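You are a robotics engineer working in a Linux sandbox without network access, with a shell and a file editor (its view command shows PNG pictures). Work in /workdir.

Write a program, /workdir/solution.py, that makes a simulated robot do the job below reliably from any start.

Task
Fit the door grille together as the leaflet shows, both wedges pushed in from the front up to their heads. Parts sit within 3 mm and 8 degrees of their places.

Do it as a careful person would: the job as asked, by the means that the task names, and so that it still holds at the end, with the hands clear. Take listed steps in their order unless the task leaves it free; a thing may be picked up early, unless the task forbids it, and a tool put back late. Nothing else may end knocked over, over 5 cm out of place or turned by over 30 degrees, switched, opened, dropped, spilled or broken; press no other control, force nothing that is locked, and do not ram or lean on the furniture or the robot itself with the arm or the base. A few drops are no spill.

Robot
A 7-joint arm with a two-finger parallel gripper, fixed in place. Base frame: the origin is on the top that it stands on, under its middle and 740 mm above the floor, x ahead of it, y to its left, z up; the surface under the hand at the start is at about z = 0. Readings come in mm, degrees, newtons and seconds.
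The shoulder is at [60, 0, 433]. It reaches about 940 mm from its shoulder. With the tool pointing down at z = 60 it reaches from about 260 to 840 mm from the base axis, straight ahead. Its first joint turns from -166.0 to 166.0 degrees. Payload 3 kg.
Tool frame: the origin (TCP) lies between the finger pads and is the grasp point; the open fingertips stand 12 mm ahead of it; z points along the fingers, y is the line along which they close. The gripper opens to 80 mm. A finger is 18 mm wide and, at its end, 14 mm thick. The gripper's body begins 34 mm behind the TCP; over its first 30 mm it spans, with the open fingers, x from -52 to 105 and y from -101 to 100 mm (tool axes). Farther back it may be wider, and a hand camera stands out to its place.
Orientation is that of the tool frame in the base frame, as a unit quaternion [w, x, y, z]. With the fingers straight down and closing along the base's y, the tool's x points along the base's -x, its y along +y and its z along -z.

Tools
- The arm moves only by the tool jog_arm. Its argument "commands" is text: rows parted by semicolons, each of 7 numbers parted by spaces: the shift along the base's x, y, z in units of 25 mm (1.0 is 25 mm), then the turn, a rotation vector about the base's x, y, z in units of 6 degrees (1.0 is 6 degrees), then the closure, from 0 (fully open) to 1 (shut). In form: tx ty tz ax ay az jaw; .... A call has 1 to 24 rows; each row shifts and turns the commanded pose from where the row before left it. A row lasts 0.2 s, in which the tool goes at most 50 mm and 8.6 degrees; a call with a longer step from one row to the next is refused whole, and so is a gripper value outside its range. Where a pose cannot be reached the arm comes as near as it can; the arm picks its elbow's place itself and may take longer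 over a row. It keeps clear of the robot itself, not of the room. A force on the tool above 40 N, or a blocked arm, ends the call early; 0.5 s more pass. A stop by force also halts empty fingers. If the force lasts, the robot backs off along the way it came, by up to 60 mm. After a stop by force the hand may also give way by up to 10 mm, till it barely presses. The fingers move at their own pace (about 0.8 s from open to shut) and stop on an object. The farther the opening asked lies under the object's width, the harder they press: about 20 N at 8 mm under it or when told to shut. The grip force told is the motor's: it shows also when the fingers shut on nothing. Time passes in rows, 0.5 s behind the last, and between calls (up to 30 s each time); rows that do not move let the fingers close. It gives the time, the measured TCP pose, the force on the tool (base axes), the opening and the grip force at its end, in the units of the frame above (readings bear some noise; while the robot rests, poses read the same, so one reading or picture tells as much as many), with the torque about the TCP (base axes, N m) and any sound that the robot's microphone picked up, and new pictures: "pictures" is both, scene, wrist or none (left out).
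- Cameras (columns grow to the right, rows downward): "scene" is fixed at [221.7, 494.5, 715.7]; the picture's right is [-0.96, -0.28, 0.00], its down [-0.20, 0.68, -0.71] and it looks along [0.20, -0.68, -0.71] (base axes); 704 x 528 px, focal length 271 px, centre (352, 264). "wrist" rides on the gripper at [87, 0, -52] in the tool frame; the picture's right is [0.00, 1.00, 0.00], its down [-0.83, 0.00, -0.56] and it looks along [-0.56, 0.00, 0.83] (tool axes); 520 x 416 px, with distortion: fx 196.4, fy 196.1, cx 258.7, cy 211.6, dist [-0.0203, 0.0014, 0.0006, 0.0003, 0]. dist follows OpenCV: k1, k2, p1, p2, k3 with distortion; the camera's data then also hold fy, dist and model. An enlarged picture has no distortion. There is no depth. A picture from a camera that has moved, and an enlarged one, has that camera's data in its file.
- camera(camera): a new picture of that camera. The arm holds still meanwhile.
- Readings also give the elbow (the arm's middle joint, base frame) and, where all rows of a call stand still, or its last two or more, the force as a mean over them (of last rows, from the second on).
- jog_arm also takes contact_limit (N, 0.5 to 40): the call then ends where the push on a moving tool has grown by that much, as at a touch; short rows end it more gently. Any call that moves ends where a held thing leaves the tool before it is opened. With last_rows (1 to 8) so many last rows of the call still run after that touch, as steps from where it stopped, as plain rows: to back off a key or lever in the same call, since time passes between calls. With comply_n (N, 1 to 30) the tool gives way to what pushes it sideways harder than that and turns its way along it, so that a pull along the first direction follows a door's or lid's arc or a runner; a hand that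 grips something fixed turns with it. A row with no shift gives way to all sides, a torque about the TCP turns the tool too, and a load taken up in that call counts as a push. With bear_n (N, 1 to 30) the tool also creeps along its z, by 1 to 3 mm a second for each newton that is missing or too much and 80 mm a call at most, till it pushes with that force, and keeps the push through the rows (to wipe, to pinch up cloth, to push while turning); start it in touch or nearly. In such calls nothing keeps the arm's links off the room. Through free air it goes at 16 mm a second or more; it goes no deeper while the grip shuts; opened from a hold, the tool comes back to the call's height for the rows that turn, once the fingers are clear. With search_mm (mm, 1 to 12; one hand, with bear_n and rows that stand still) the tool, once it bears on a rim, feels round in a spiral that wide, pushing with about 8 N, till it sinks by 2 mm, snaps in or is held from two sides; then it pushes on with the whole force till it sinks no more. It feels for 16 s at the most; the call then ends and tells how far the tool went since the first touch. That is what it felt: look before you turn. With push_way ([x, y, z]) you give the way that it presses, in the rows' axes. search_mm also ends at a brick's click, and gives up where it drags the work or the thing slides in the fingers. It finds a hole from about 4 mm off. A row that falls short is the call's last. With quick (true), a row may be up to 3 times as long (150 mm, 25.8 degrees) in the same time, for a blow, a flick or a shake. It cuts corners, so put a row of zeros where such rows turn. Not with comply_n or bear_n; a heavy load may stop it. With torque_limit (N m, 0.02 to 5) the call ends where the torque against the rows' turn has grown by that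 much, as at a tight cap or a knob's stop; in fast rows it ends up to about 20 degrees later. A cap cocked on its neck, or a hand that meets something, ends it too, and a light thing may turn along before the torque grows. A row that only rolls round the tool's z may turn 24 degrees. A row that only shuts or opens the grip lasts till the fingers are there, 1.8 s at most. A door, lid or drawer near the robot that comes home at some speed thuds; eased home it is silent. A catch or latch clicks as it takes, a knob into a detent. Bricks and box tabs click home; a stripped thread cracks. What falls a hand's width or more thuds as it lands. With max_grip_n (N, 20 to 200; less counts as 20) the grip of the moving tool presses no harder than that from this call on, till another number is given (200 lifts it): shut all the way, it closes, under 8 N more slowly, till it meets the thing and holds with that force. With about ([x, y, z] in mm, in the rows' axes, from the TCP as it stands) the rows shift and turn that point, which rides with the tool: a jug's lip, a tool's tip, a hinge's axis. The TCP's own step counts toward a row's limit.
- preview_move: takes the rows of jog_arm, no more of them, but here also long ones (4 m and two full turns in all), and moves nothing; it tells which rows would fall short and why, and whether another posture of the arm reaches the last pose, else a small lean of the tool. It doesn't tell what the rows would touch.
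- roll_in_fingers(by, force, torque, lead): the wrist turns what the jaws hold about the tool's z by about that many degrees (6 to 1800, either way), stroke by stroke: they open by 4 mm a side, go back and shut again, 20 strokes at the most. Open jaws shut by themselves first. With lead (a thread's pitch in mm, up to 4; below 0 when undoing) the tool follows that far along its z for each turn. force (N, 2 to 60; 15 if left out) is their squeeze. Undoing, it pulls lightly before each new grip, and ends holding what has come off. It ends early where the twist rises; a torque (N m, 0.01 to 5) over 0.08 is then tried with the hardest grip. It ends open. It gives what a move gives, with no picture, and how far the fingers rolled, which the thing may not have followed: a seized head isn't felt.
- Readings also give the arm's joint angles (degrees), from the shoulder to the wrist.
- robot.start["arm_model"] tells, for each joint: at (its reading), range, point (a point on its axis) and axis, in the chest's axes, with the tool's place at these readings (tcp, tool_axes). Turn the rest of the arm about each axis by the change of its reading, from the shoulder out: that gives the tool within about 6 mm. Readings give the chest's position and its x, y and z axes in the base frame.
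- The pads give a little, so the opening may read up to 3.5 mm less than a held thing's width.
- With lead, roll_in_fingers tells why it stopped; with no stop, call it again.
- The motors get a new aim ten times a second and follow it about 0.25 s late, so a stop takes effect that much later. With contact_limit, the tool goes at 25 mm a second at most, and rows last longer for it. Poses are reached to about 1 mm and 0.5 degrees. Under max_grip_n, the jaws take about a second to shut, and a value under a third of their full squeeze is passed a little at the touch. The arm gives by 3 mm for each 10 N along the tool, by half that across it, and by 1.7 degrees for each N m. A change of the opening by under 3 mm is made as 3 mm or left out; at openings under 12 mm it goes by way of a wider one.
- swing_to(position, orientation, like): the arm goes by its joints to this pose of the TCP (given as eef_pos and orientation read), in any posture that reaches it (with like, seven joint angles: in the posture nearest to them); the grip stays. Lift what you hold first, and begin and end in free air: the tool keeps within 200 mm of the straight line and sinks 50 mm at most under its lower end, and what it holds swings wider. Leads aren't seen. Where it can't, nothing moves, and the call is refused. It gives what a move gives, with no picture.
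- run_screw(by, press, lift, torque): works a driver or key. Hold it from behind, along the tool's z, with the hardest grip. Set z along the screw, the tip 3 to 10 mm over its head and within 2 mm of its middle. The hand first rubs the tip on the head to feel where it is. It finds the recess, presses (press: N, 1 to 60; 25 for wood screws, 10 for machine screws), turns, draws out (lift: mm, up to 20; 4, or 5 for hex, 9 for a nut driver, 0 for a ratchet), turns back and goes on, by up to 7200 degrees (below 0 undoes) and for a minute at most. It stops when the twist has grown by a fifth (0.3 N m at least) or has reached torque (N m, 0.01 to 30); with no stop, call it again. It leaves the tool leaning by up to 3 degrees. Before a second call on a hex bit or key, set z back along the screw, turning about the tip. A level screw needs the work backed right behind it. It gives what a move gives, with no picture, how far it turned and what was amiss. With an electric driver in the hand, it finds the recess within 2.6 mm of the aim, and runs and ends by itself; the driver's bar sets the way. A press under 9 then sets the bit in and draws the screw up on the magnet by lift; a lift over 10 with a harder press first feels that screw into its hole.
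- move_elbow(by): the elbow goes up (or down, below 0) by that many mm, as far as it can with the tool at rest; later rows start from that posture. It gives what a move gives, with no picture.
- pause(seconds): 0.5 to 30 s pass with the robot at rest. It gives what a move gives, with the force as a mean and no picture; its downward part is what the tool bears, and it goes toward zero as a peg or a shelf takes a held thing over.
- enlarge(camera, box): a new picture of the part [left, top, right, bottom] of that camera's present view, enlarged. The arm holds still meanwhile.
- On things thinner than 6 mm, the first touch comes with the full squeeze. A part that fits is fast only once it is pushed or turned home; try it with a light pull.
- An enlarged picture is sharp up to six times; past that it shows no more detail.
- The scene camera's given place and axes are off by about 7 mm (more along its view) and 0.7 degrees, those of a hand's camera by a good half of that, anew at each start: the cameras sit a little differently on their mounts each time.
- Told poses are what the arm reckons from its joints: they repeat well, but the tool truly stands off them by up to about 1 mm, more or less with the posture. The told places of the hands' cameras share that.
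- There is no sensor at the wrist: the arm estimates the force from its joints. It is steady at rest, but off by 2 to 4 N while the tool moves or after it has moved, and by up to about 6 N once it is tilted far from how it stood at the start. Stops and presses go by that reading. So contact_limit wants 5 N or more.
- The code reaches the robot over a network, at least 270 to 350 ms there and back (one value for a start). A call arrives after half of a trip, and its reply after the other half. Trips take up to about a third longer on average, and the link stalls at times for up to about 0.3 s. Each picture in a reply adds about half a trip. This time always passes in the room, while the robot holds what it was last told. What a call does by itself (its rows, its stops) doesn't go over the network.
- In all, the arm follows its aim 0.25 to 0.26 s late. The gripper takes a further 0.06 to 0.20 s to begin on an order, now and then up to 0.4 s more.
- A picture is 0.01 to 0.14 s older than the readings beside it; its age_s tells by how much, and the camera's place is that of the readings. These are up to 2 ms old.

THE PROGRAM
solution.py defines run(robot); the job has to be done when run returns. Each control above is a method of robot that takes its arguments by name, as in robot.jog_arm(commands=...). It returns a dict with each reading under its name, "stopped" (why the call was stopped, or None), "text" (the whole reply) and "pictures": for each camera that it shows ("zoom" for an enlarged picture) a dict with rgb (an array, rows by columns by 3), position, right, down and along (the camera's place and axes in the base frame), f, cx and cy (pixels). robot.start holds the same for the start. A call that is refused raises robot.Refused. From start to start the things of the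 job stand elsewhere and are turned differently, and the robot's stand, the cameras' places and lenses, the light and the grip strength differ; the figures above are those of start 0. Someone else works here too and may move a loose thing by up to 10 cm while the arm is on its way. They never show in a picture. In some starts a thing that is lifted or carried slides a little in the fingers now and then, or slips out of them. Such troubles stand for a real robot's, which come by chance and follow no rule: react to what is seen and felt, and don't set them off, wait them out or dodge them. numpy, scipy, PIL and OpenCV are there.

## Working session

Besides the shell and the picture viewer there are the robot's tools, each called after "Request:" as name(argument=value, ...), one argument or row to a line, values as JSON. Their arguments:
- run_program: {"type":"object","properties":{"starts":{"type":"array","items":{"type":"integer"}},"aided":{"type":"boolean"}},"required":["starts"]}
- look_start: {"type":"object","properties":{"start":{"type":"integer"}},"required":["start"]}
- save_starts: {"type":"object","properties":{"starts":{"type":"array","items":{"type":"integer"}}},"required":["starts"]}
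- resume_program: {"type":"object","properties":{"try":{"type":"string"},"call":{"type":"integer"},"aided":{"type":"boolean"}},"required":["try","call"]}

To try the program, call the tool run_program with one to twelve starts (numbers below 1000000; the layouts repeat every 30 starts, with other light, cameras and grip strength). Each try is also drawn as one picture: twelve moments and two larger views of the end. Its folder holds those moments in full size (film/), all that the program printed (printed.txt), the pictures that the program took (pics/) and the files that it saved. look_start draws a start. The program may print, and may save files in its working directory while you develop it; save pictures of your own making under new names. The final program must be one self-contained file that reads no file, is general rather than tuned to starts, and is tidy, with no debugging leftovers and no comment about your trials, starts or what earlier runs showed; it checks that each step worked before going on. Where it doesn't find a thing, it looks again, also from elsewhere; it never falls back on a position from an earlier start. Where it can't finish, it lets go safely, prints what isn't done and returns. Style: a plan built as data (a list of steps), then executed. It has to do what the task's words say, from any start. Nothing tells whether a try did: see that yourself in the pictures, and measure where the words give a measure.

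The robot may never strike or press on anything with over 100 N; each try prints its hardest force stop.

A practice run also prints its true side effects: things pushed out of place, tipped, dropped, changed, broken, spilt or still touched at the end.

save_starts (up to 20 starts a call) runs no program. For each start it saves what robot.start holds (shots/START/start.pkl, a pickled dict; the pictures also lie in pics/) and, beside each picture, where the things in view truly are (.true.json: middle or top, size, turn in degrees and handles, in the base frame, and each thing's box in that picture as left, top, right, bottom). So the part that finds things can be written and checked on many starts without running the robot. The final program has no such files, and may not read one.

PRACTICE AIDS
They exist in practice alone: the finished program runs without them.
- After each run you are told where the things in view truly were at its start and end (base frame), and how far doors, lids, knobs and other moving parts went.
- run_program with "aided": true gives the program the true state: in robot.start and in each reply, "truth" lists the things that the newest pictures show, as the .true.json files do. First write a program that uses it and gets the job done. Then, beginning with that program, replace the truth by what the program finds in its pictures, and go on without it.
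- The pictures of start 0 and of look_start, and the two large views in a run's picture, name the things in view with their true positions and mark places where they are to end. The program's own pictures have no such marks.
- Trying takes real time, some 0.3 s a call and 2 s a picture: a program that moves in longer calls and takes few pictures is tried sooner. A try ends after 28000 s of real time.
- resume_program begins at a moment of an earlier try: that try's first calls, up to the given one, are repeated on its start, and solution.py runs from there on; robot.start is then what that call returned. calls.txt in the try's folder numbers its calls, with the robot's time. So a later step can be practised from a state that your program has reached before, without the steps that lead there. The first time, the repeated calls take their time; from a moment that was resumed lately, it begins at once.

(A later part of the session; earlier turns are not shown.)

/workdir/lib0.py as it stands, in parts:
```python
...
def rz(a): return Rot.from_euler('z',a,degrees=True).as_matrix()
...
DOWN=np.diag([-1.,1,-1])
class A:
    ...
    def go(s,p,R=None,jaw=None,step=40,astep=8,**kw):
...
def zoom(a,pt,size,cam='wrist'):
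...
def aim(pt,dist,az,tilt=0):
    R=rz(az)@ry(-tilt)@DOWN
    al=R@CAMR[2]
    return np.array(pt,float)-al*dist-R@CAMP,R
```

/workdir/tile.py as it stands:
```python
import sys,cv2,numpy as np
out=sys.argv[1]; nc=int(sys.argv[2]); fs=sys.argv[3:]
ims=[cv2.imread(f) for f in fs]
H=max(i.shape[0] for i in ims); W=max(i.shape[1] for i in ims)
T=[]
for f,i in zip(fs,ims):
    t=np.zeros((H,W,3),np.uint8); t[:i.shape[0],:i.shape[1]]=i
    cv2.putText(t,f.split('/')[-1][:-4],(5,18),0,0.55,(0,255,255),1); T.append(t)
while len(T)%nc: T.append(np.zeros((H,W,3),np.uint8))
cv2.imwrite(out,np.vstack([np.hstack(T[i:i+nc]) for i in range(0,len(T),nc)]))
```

View /workdir/pics/t.png

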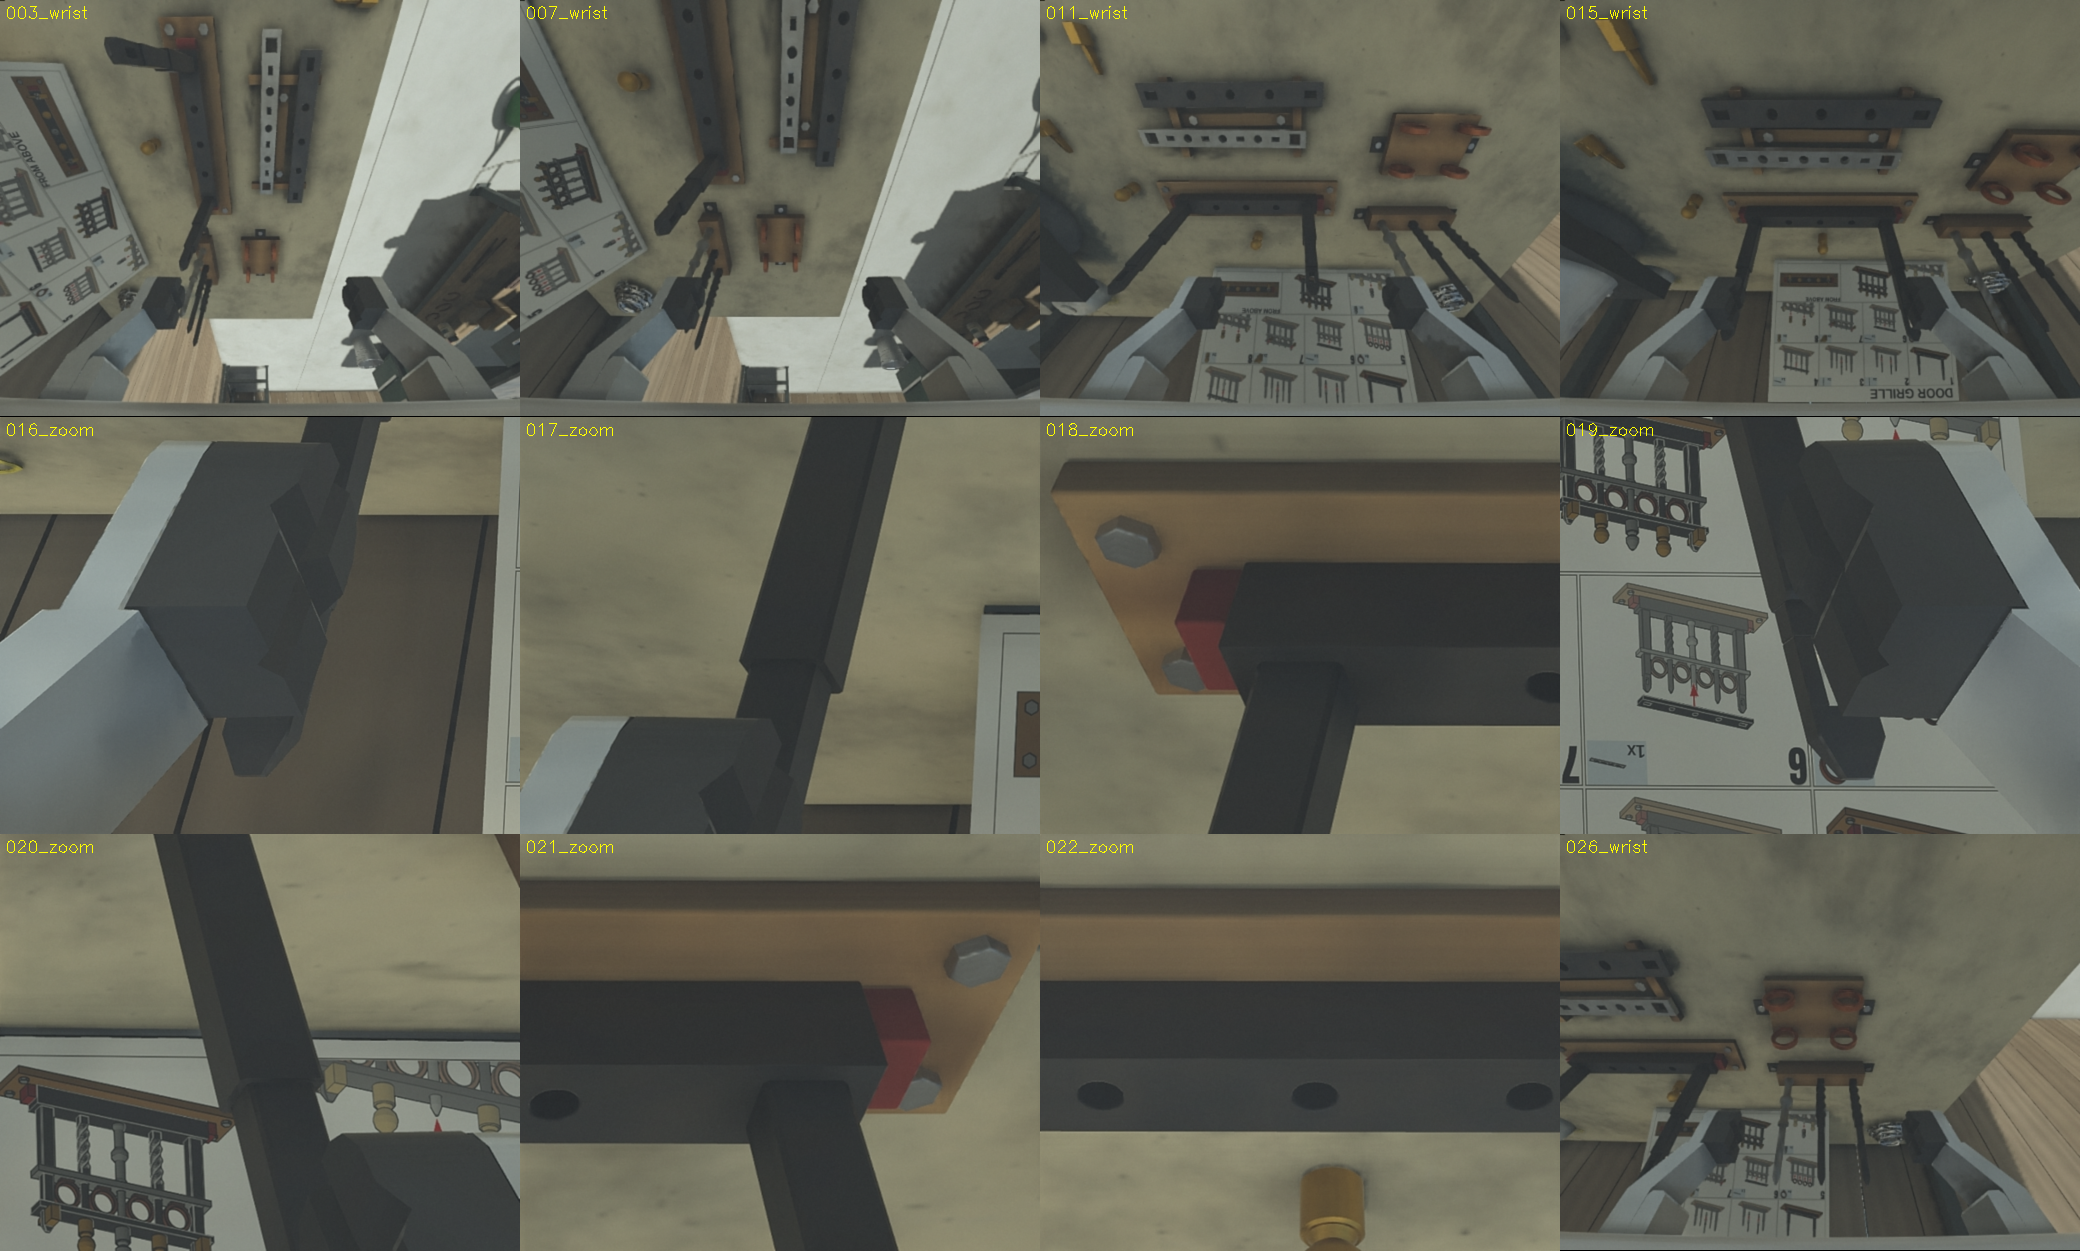

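View /workdir/pics/t2.png

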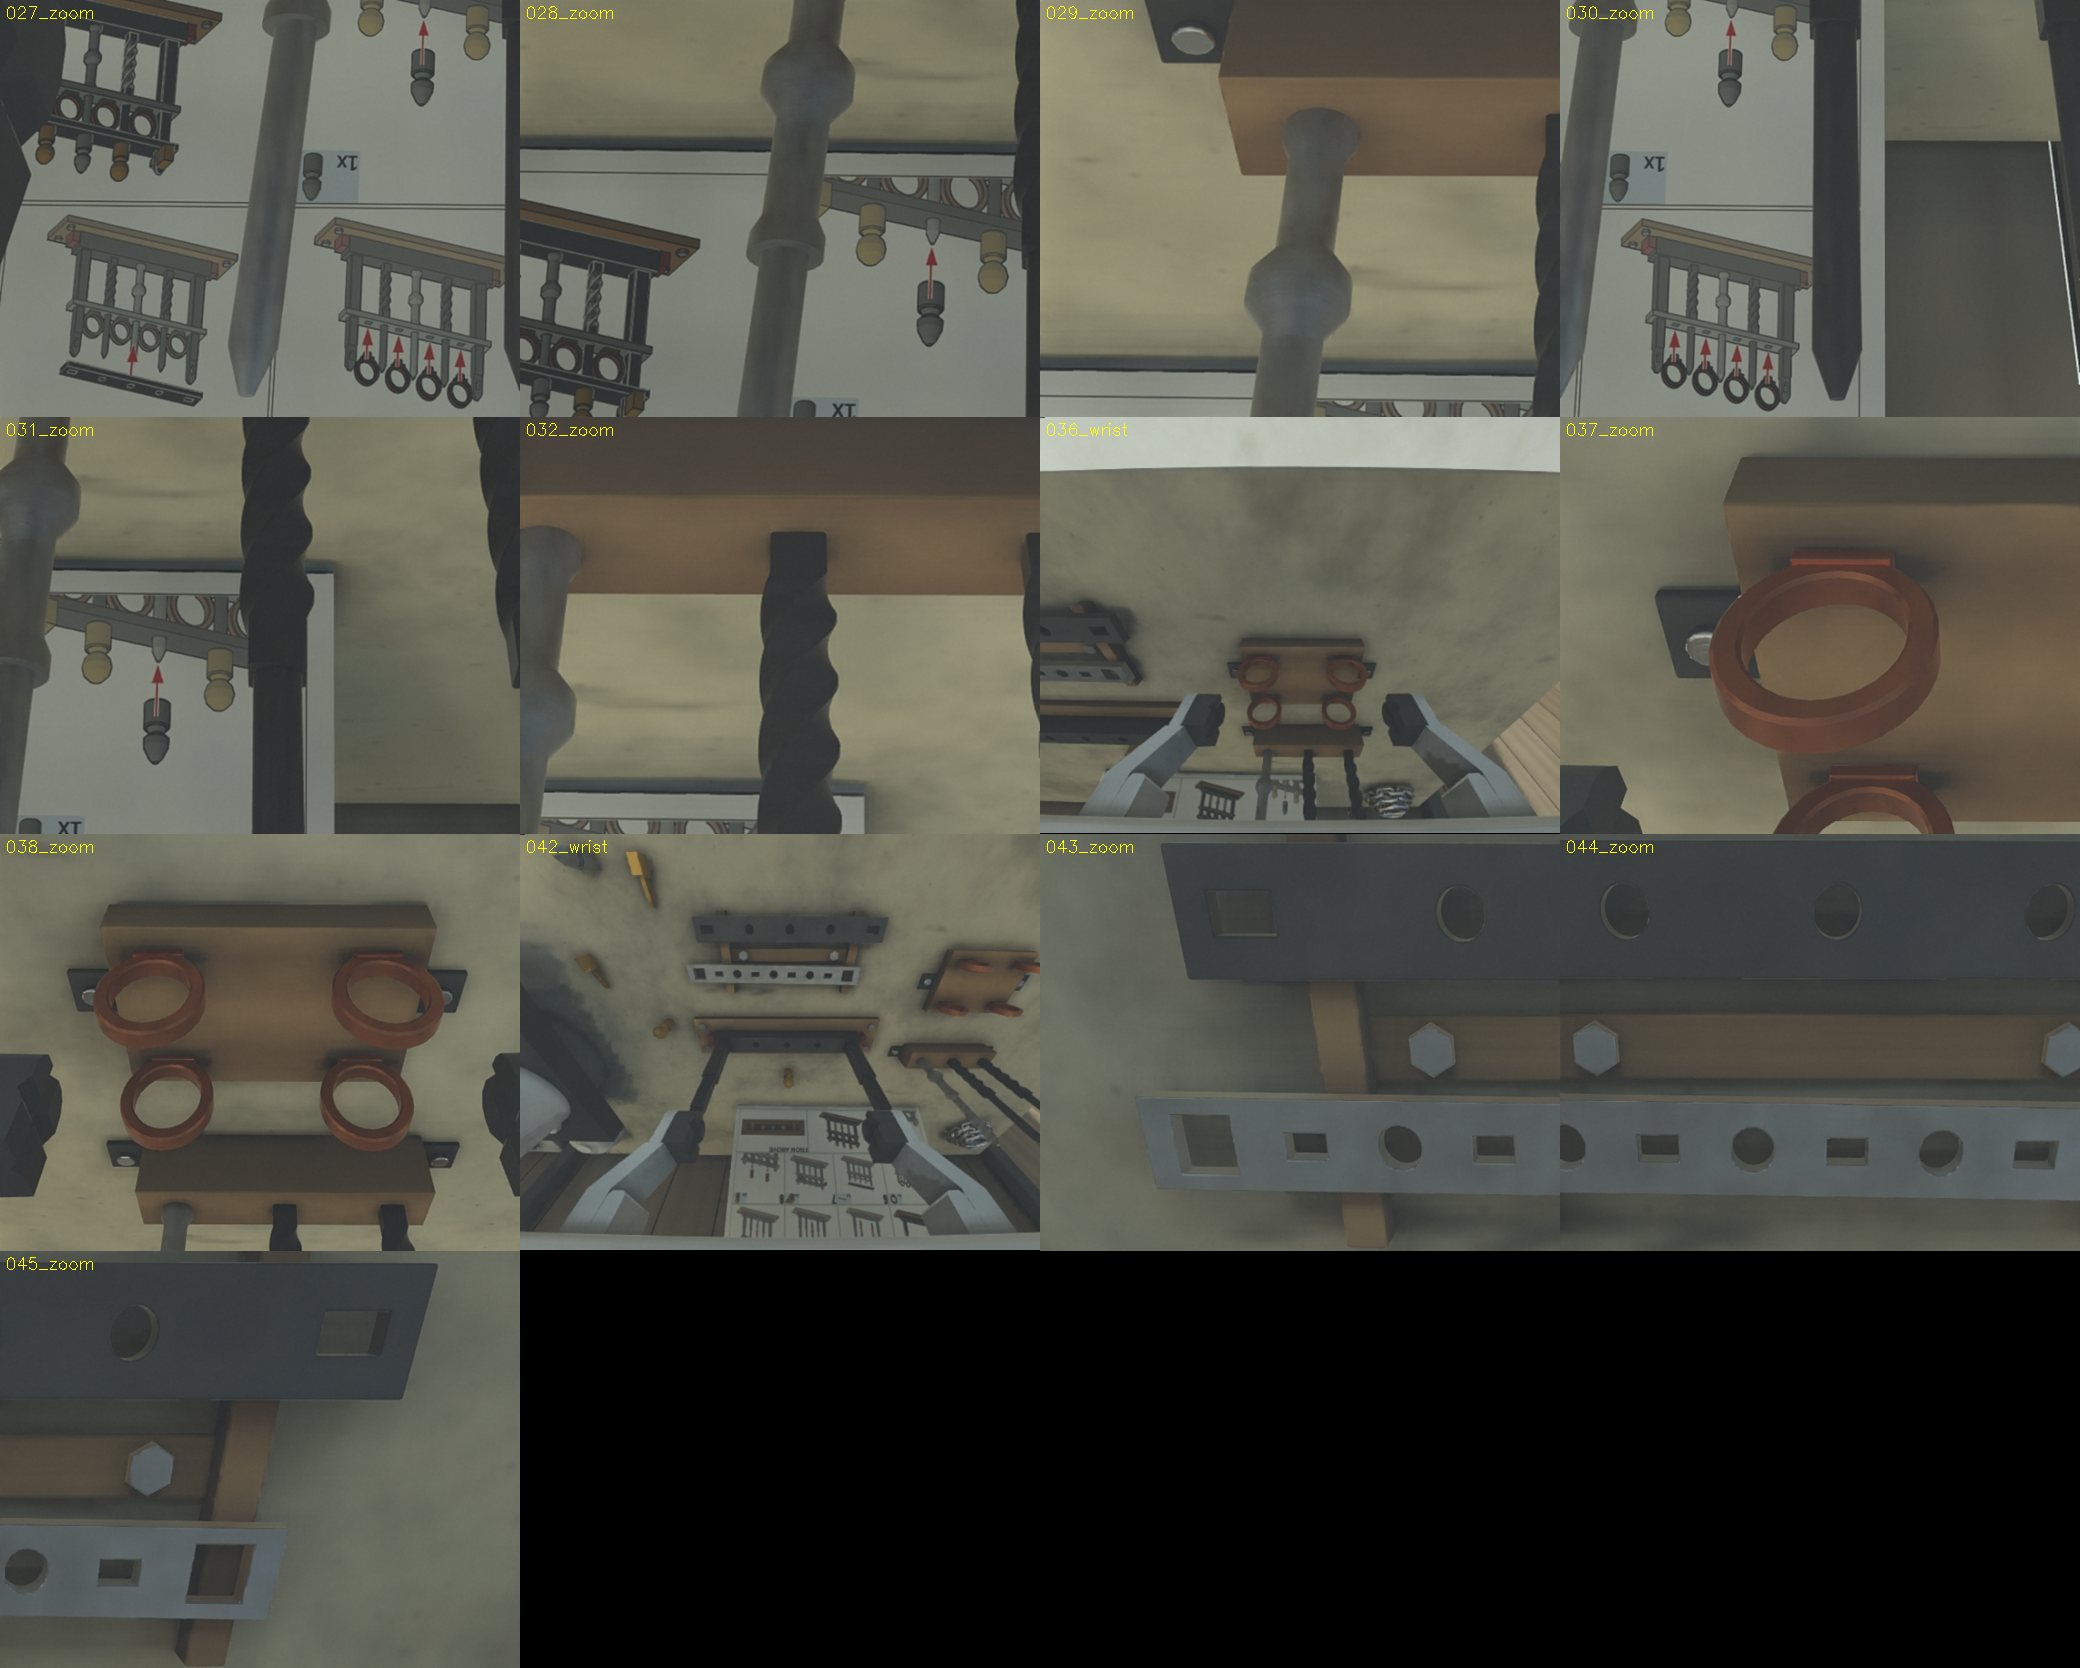

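```bash
cd /workdir; cat lib0.py > solution.py; cat >> solution.py <<'EOF'
def run(robot):
    a=A(robot)
    def at(p,R):
        a.go(p,R,pictures='none'); a.last=robot.pause(seconds=0.5); robot.camera(camera='wrist')
    def lookat(pt,dist,az,tilt,size):
        p,R=aim(pt,dist,az,tilt); at(p,R); zoom(a,pt,size)
    a.go([400,200,330],DOWN,pictures='none')
    at([400,200,300],rz(60)@DOWN)
    at([400,200,300],rz(120)@DOWN)
    a.go([400,200,300],DOWN,pictures='none')
    lookat([301,255,10],190,0,-30,90)
    lookat([301,255,10],170,-10,20,90)
    lookat([301,255,10],170,80,10,90)
    zoom(a,[239,275,22],80)
    lookat([301,255,10],170,-80,10,90)
    a.go([370,200,300],rz(-70)@DOWN,pictures='none')
    lookat([370,60,170],170,-80,20,90)
    lookat([570,60,170],170,-80,20,90)
    a.go([570,100,330],DOWN,pictures='none')
    lookat([570,60,170],170,0,10,90)
    zoom(a,[476,-41,21],70)
    a.go([570,60,330],rz(90)@DOWN,pictures='none')
    lookat([570,60,170],170,90,10,90)
    lookat([370,60,170],170,90,10,90)
EOF
```

```text
(no output)
```

Request:
run_program(
  starts=[0],
)

```text
start 0: the program ran to its end; ended at 68 s after 49 calls; force stops 0; side effects: none; picture: runs/005_start0/film.png
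truly, at the start (base frame, mm): twisted picket middle [815.0, 10.0, 95.0], turned 180.0 degrees; ball finial middle [476.0, -41.0, 21.0], turned 157.0 degrees; beaded picket middle [705.0, 10.0, 95.0], turned -180.0 degrees; bud finial middle [239.0, 275.0, 22.0], turned -32.0 degrees; twisted picket middle [760.0, 10.0, 95.0], turned 180.0 degrees; ball finial middle [270.0, 67.0, 21.0], turned 71.0 degrees; copper ring middle [790.0, 170.0, 29.0], turned 180.0 degrees; copper ring middle [790.0, 110.0, 29.0], turned 180.0 degrees; copper ring middle [710.0, 170.0, 29.0], turned 180.0 degrees; copper ring middle [710.0, 110.0, 29.0], turned 180.0 degrees; slotted rail middle [449.0, 153.0, 16.0], turned 179.0 degrees; cap rail middle [470.0, 207.0, 16.0], turned 180.0 degrees; brass wedge middle [301.0, 255.0, 10.0], turned 179.0 degrees; brass wedge middle [190.0, 153.0, 10.0], turned -168.0 degrees; leaflet middle [570.0, -242.0, 133.0], turned 179.0 degrees
truly, at the end (base frame, mm): twisted picket middle [815.0, 10.0, 95.0], turned 180.0 degrees; ball finial middle [476.0, -41.0, 21.0], turned 157.0 degrees; beaded picket middle [705.0, 10.0, 95.0], turned -180.0 degrees; bud finial middle [239.0, 275.0, 22.0], turned -32.0 degrees; twisted picket middle [760.0, 10.0, 95.0], turned 180.0 degrees; ball finial middle [270.0, 67.0, 21.0], turned 71.0 degrees; copper ring middle [790.0, 170.0, 29.0], turned 180.0 degrees; copper ring middle [790.0, 110.0, 29.0], turned 180.0 degrees; copper ring middle [710.0, 170.0, 29.0], turned 180.0 degrees; copper ring middle [710.0, 110.0, 29.0], turned 180.0 degrees; slotted rail middle [449.0, 153.0, 16.0], turned 179.0 degrees; cap rail middle [470.0, 207.0, 16.0], turned 180.0 degrees; brass wedge middle [301.0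, 255.0, 10.0], turned 179.0 degrees; brass wedge middle [190.0, 153.0, 10.0], turned -168.0 degrees; leaflet middle [570.0, -242.0, 133.0], turned 179.0 degrees
: [139.0, 231.2, 649.9] | joints allow a turn about the tool's z of: [60.0, -320.0] | chest position: [-0.0, -0.1, 433.2] | chest axes: [[1.0, 0.0, 0.0], [0.0, 1.0, 0.0], [0.0, 0.0, 1.0]]
[570. 100. 330.] time_s: 52.0 | eef_pos: [569.5, 102.2, 330.5] | orientation: [0.003, -0.001, 1.0, 0.0] | ft_force: [0.2, -0.2, 1.2] | moment: [0.07, -0.02, 0.0] | grip_width: 80.0 | grip_force: 0.0 | joint angles: [81.1, 8.0, -70.2, 131.2, 10.4, 46.3, 3.8] | elbow: [148.1, 59.1, 742.0] | joints allow a turn about the tool's z of: [140.0, -210.0] | chest position: [-0.0, -0.1, 433.2] | chest axes: [[1.0, 0.0, 0.0], [0.0, 1.0, 0.0], [0.0, 0.0, 1.0]]
[545.9  60.  255.5] time_s: 53.5 | eef_pos: [546.2, 62.4, 256.4] | orientation: [0.087, -0.002, 0.996, 0.001] | ft_force: [0.9, 0.5, 1.8] | moment: [-0.02, 0.13, -0.04] | grip_width: 80.0 | grip_force: 0.0 | joint angles: [73.0, 11.5, -62.1, 145.2, 23.4, 21.0, -9.2] | elbow: [159.2, 75.0, 734.9] | joints allow a turn about the tool's z of: [160.0, -210.0] | chest position: [-0.0, -0.1, 433.2] | chest axes: [[1.0, 0.0, 0.0], [0.0, 1.0, 0.0], [0.0, 0.0, 1.0]]
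[570.  60. 330.] time_s: 59.7 | eef_pos: [570.4, 62.3, 330.7] | orientation: [0.001, 0.709, -0.705, -0.001] | ft_force: [-0.6, -0.1, 0.0] | moment: [0.08, -0.11, -0.02] | grip_width: 80.0 | grip_force: 0.1 | joint angles: [60.9, 3.5, -54.1, 132.0, 4.0, 46.3, -86.3] | elbow: [151.0, 25.9, 746.1] | joints allow a turn about the tool's z of: [240.0, -120.0] | chest position: [-0.0, -0.1, 433.2] | chest axes: [[1.0, 0.0, 0.0], [0.0, 1.0, -0.0001], [0.0, 0.0001, 1.0]]
[570.   35.9 255.5] time_s: 61.1 | eef_pos: [569.8, 37.9, 255.9] | orientation: [-0.06, 0.705, -0.704, -0.062] | ft_force: [0.7, 0.0, 2.3] | moment: [-0.04, 0.11, 0.01] | grip_width: 80.0 | grip_force: 0.1 | joint angles: [51.8, 15.6, -48.9, 133.6, 34.4, 40.7, -113.3] | elbow: [194.0, 70.0, 723.1] | joints allow a turn about the tool's z of: [250.0, -100.0] | chest position: [-0.0, -0.1, 433.2] | chest axes: [[1.0, 0.0, 0.0], [0.0, 1.0, 0.0], [0.0, 0.0, 1.0]]
[370.   35.9 255.5] time_s: 65.3 | eef_pos: [368.9, 38.5, 255.6] | orientation: [0.062, -0.704, 0.705, 0.059] | ft_force: [1.7, 0.3, 0.9] | moment: [-0.09, 0.19, -0.01] | grip_width: 80.0 | grip_force: 0.1 | joint angles: [36.5, -25.8, -41.1, 172.1, -14.2, 28.7, -79.0] | elbow: [26.9, -91.9, 745.1] | joints allow a turn about the tool's z of: [230.0, -160.0] | chest position: [-0.0, -0.1, 433.2] | chest axes: [[1.0, 0.0, 0.0], [0.0, 1.0, 0.0], [0.0, 0.0, 1.0]]
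```

```bash
cd /workdir; R=$(ls -d runs/* | tail -1); cut -c1-260 $R/printed.txt; F=$(ls $R/pics/*.png | tail -n +3); python3 tile.py pics/t.png 4 $(ls $R/pics/*zoom.png) $(ls $R/pics/*wrist.png | sed -n '2,3p;4p;5p;12p')
```

```text
[400. 200. 330.] time_s: 2.3 | eef_pos: [400.0, 200.4, 330.4] | orientation: [0.001, 0.002, 1.0, -0.001] | ft_force: [-0.8, -2.0, 1.4] | moment: [0.3, -0.07, -0.05] | grip_width: 80.0 | grip_force: 0.0 | joint angles: [5.0, -19.6, 26.6, 153.9, 12.2, 44.4, 21.7
[400. 200. 300.] time_s: 4.9 | eef_pos: [400.3, 200.5, 299.5] | orientation: [-0.001, -0.501, 0.866, 0.0] | ft_force: [-0.1, 0.3, 3.0] | moment: [-0.09, -0.04, -0.06] | grip_width: 80.0 | grip_force: 0.1 | joint angles: [13.6, -14.0, 17.8, 155.5, 6.8, 38.1, -3
[400. 200. 300.] time_s: 9.3 | eef_pos: [400.5, 200.3, 299.4] | orientation: [-0.002, 0.868, -0.497, -0.002] | ft_force: [-0.3, -0.2, 1.4] | moment: [0.02, -0.01, 0.04] | grip_width: 80.0 | grip_force: 0.0 | joint angles: [21.8, -13.6, 9.1, 155.7, 3.9, 37.7, -
[400. 200. 300.] time_s: 15.0 | eef_pos: [400.4, 200.1, 299.2] | orientation: [0.0, 0.002, 1.0, 0.001] | ft_force: [0.8, -0.2, 1.3] | moment: [0.04, 0.0, -0.03] | grip_width: 80.0 | grip_force: 0.0 | joint angles: [4.1, -15.1, 27.8, 155.6, 11.5, 38.3, 22.2] | 
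[336.  255.  110.9] time_s: 17.1 | eef_pos: [335.8, 255.6, 109.7] | orientation: [-0.261, -0.002, 0.965, -0.002] | ft_force: [0.7, 0.6, 1.0] | moment: [0.01, 0.0, -0.01] | grip_width: 80.0 | grip_force: 0.1 | joint angles: [7.6, 28.5, 26.3, 141.1, 6.1, 38.9, 2
[263.  261.7  90. ] time_s: 21.9 | eef_pos: [263.1, 262.4, 89.6] | orientation: [0.172, 0.087, 0.981, -0.015] | ft_force: [0.9, -1.6, 3.1] | moment: [0.18, 0.14, 0.1] | grip_width: 80.0 | grip_force: 0.0 | joint angles: [100.1, 34.3, -28.1, 164.0, 15.8, -16.8,
[296.8 231.3  95.5] time_s: 27.6 | eef_pos: [297.3, 232.4, 95.9] | orientation: [0.068, -0.643, 0.761, 0.055] | ft_force: [-1.5, 1.2, 2.1] | moment: [-0.08, -0.12, -0.08] | grip_width: 80.0 | grip_force: 0.1 | joint angles: [62.3, 33.0, -31.7, 158.7, -58.6, -2
[296.8 278.7  95.5] time_s: 35.6 | eef_pos: [296.7, 280.5, 95.8] | orientation: [0.066, 0.64, 0.763, -0.056] | ft_force: [-0.2, -1.8, 0.8] | moment: [0.38, -0.03, -0.04] | grip_width: 80.0 | grip_force: 0.1 | joint angles: [94.8, 30.0, -30.8, 151.0, 41.0, 14.5
[370. 200. 300.] time_s: 40.6 | eef_pos: [369.3, 202.5, 300.5] | orientation: [0.0, 0.573, 0.82, 0.0] | ft_force: [0.7, 0.6, 0.8] | moment: [-0.02, 0.09, -0.12] | grip_width: 80.0 | grip_force: 0.0 | joint angles: [155.5, 34.8, -117.2, 157.4, 42.3, 48.8, 72.4]
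[363.3  98.  250. ] time_s: 42.0 | eef_pos: [362.9, 99.0, 249.5] | orientation: [0.133, 0.632, 0.756, -0.111] | ft_force: [1.2, 1.0, 1.4] | moment: [0.04, 0.08, -0.04] | grip_width: 80.0 | grip_force: 0.0 | joint angles: [141.6, 44.2, -99.7, 165.2, 40.1, 41.7,
[563.3  98.  250. ] time_s: 46.4 | eef_pos: [563.7, 100.4, 249.8] | orientation: [0.132, 0.632, 0.755, -0.113] | ft_force: [-1.4, -0.6, 1.3] | moment: [0.19, -0.13, 0.1] | grip_width: 80.0 | grip_force: 0.1 | joint angles: [89.9, 42.3, -72.5, 131.8, 31.3, 42.1
[570. 100. 330.] time_s: 52.0 | eef_pos: [569.5, 102.2, 330.5] | orientation: [0.003, -0.001, 1.0, 0.0] | ft_force: [0.2, -0.2, 1.2] | moment: [0.07, -0.02, 0.0] | grip_width: 80.0 | grip_force: 0.0 | joint angles: [81.1, 8.0, -70.2, 131.2, 10.4, 46.3, 3.8] | 
[545.9  60.  255.5] time_s: 53.5 | eef_pos: [546.2, 62.4, 256.4] | orientation: [0.087, -0.002, 0.996, 0.001] | ft_force: [0.9, 0.5, 1.8] | moment: [-0.02, 0.13, -0.04] | grip_width: 80.0 | grip_force: 0.0 | joint angles: [73.0, 11.5, -62.1, 145.2, 23.4, 21.0,
[570.  60. 330.] time_s: 59.7 | eef_pos: [570.4, 62.3, 330.7] | orientation: [0.001, 0.709, -0.705, -0.001] | ft_force: [-0.6, -0.1, 0.0] | moment: [0.08, -0.11, -0.02] | grip_width: 80.0 | grip_force: 0.1 | joint angles: [60.9, 3.5, -54.1, 132.0, 4.0, 46.3, -
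[570.   35.9 255.5] time_s: 61.1 | eef_pos: [569.8, 37.9, 255.9] | orientation: [-0.06, 0.705, -0.704, -0.062] | ft_force: [0.7, 0.0, 2.3] | moment: [-0.04, 0.11, 0.01] | grip_width: 80.0 | grip_force: 0.1 | joint angles: [51.8, 15.6, -48.9, 133.6, 34.4, 40.7,
[370.   35.9 255.5] time_s: 65.3 | eef_pos: [368.9, 38.5, 255.6] | orientation: [0.062, -0.704, 0.705, 0.059] | ft_force: [1.7, 0.3, 0.9] | moment: [-0.09, 0.19, -0.01] | grip_width: 80.0 | grip_force: 0.1 | joint angles: [36.5, -25.8, -41.1, 172.1, -14.2, 28.
```

View /workdir/pics/t.png

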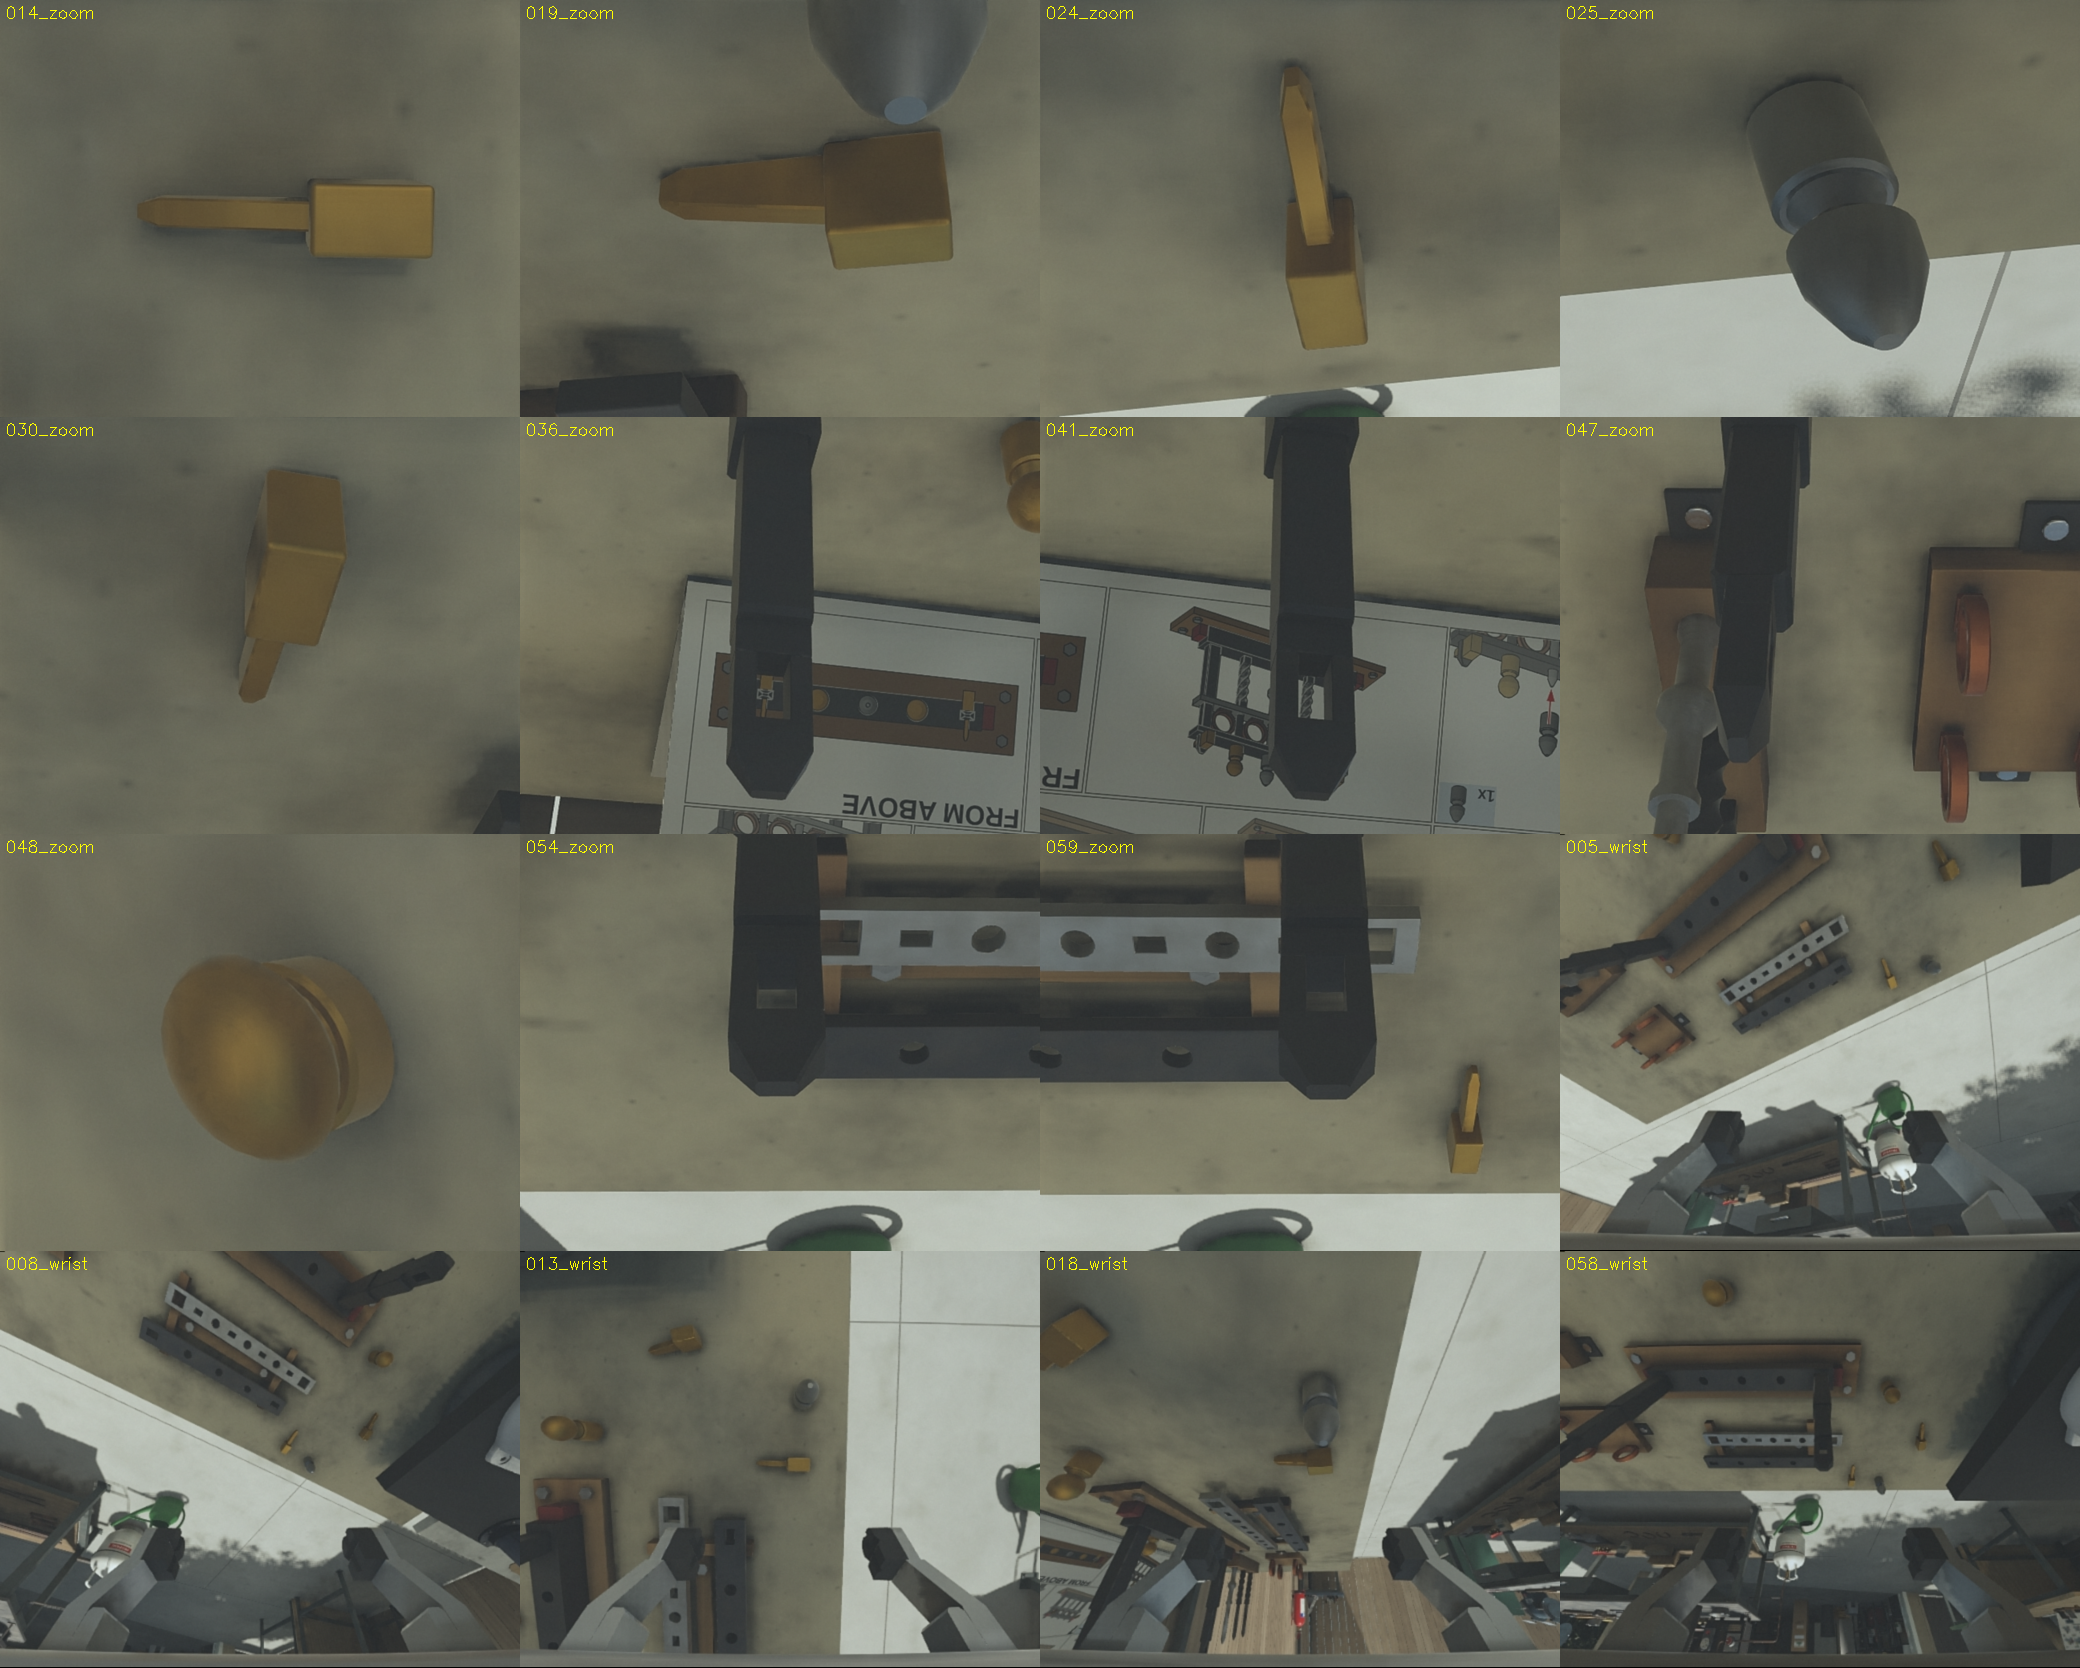

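```bash
cd /workdir; cat > ortho.py <<'EOF'
import json,cv2,numpy as np,sys
def load(f):
    j=json.load(open(f[:-4]+'.json')); j['rgb']=cv2.imread(f)[:,:,::-1].copy(); return j
def proj(j,P):
    R=np.array([j['right'],j['down'],j['along']]); q=(P-np.array(j['position']))@R.T
    x,y=q[...,0]/q[...,2],q[...,1]/q[...,2]
    if 'dist' in j:
        k1,k2,p1,p2,k3=j['dist']; r2=x*x+y*y; s=1+k1*r2+k2*r2*r2
        x,y=x*s+2*p1*x*y+p2*(r2+2*x*x),y*s+p1*(r2+2*y*y)+2*p2*x*y
    return j['f']*x+j['cx'],j.get('fy',j['f'])*y+j['cy']
def ortho(f,ax,val,ra,rb,s=6,g=10,gain=1.6):
    j=load(f) if isinstance(f,str) else f
    a=np.arange(ra[0],ra[1],1/s); b=np.arange(rb[1],rb[0],-1/s); A,B=np.meshgrid(a,b); V=np.full_like(A,val)
    P=np.stack({'z':(A,B,V),'y':(A,V,B),'x':(V,A,B)}[ax],-1)
    u,v=proj(j,P); im=cv2.remap(j['rgb'][:,:,::-1].copy(),u.astype('f4'),v.astype('f4'),cv2.INTER_CUBIC)
    im=np.clip(255*(im/255.*gain)**0.8,0,255).astype('u1'); o=im.copy()
    for x in np.arange(np.ceil(ra[0]/g)*g,ra[1],g):
        X=int(round((x-ra[0])*s)); cv2.line(o,(X,0),(X,len(b)),(0,255,0),1); 
    for y in np.arange(np.ceil(rb[0]/g)*g,rb[1],g):
        Y=int(round((rb[1]-y)*s)); cv2.line(o,(0,Y),(len(a),Y),(0,255,0),1)
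    im=cv2.addWeighted(im,0.75,o,0.25,0)
    for x in np.arange(np.ceil(ra[0]/g)*g,ra[1],g): cv2.putText(im,str(int(x)),(int((x-ra[0])*s)+1,10),0,0.38,(0,255,255))
    for y in np.arange(np.ceil(rb[0]/g)*g,rb[1],g): cv2.putText(im,str(int(y)),(1,int((rb[1]-y)*s)-1),0,0.38,(0,255,255))
    return im
def tile(ims,nc,out='pics/t.png'):
    H=max(i.shape[0] for i in ims); W=max(i.shape[1] for i in ims); T=[]
    for i in ims:
        t=np.zeros((H,W,3),'u1'); t[:i.shape[0],:i.shape[1]]=i; T.append(t)
    while len(T)%nc: T.append(np.zeros((H,W,3),'u1'))
    cv2.imwrite(out,np.vstack([np.hstack(T[i:i+nc]) for i in range(0,len(T),nc)]))
EOF
python3 - <<'EOF'
from ortho import *
a='runs/004_start0/pics/'; b='runs/005_start0/pics/'
tile([ortho(a+'043_zoom.png','z',20,(325,435),(130,230),5),ortho(a+'045_zoom.png','z',20,(495,605),(130,230),5),ortho(a+'018_zoom.png','z',8,(310,420),(20,120),5),
ortho(a+'018_zoom.png','y',75,(310,420),(-10,90),5),ortho(b+'036_zoom.png','y',67,(335,405),(120,205),6),ortho(a+'017_zoom.png','y',69,(330,420),(50,150),5),
ortho(a+'027_zoom.png','y',10,(670,750),(100,190),5.5),ortho(a+'028_zoom.png','y',10,(670,750),(50,140),5.5),ortho(a+'029_zoom.png','y',10,(670,750),(0,90),5.5)],3)
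EOF
```

```text
(no output)
```

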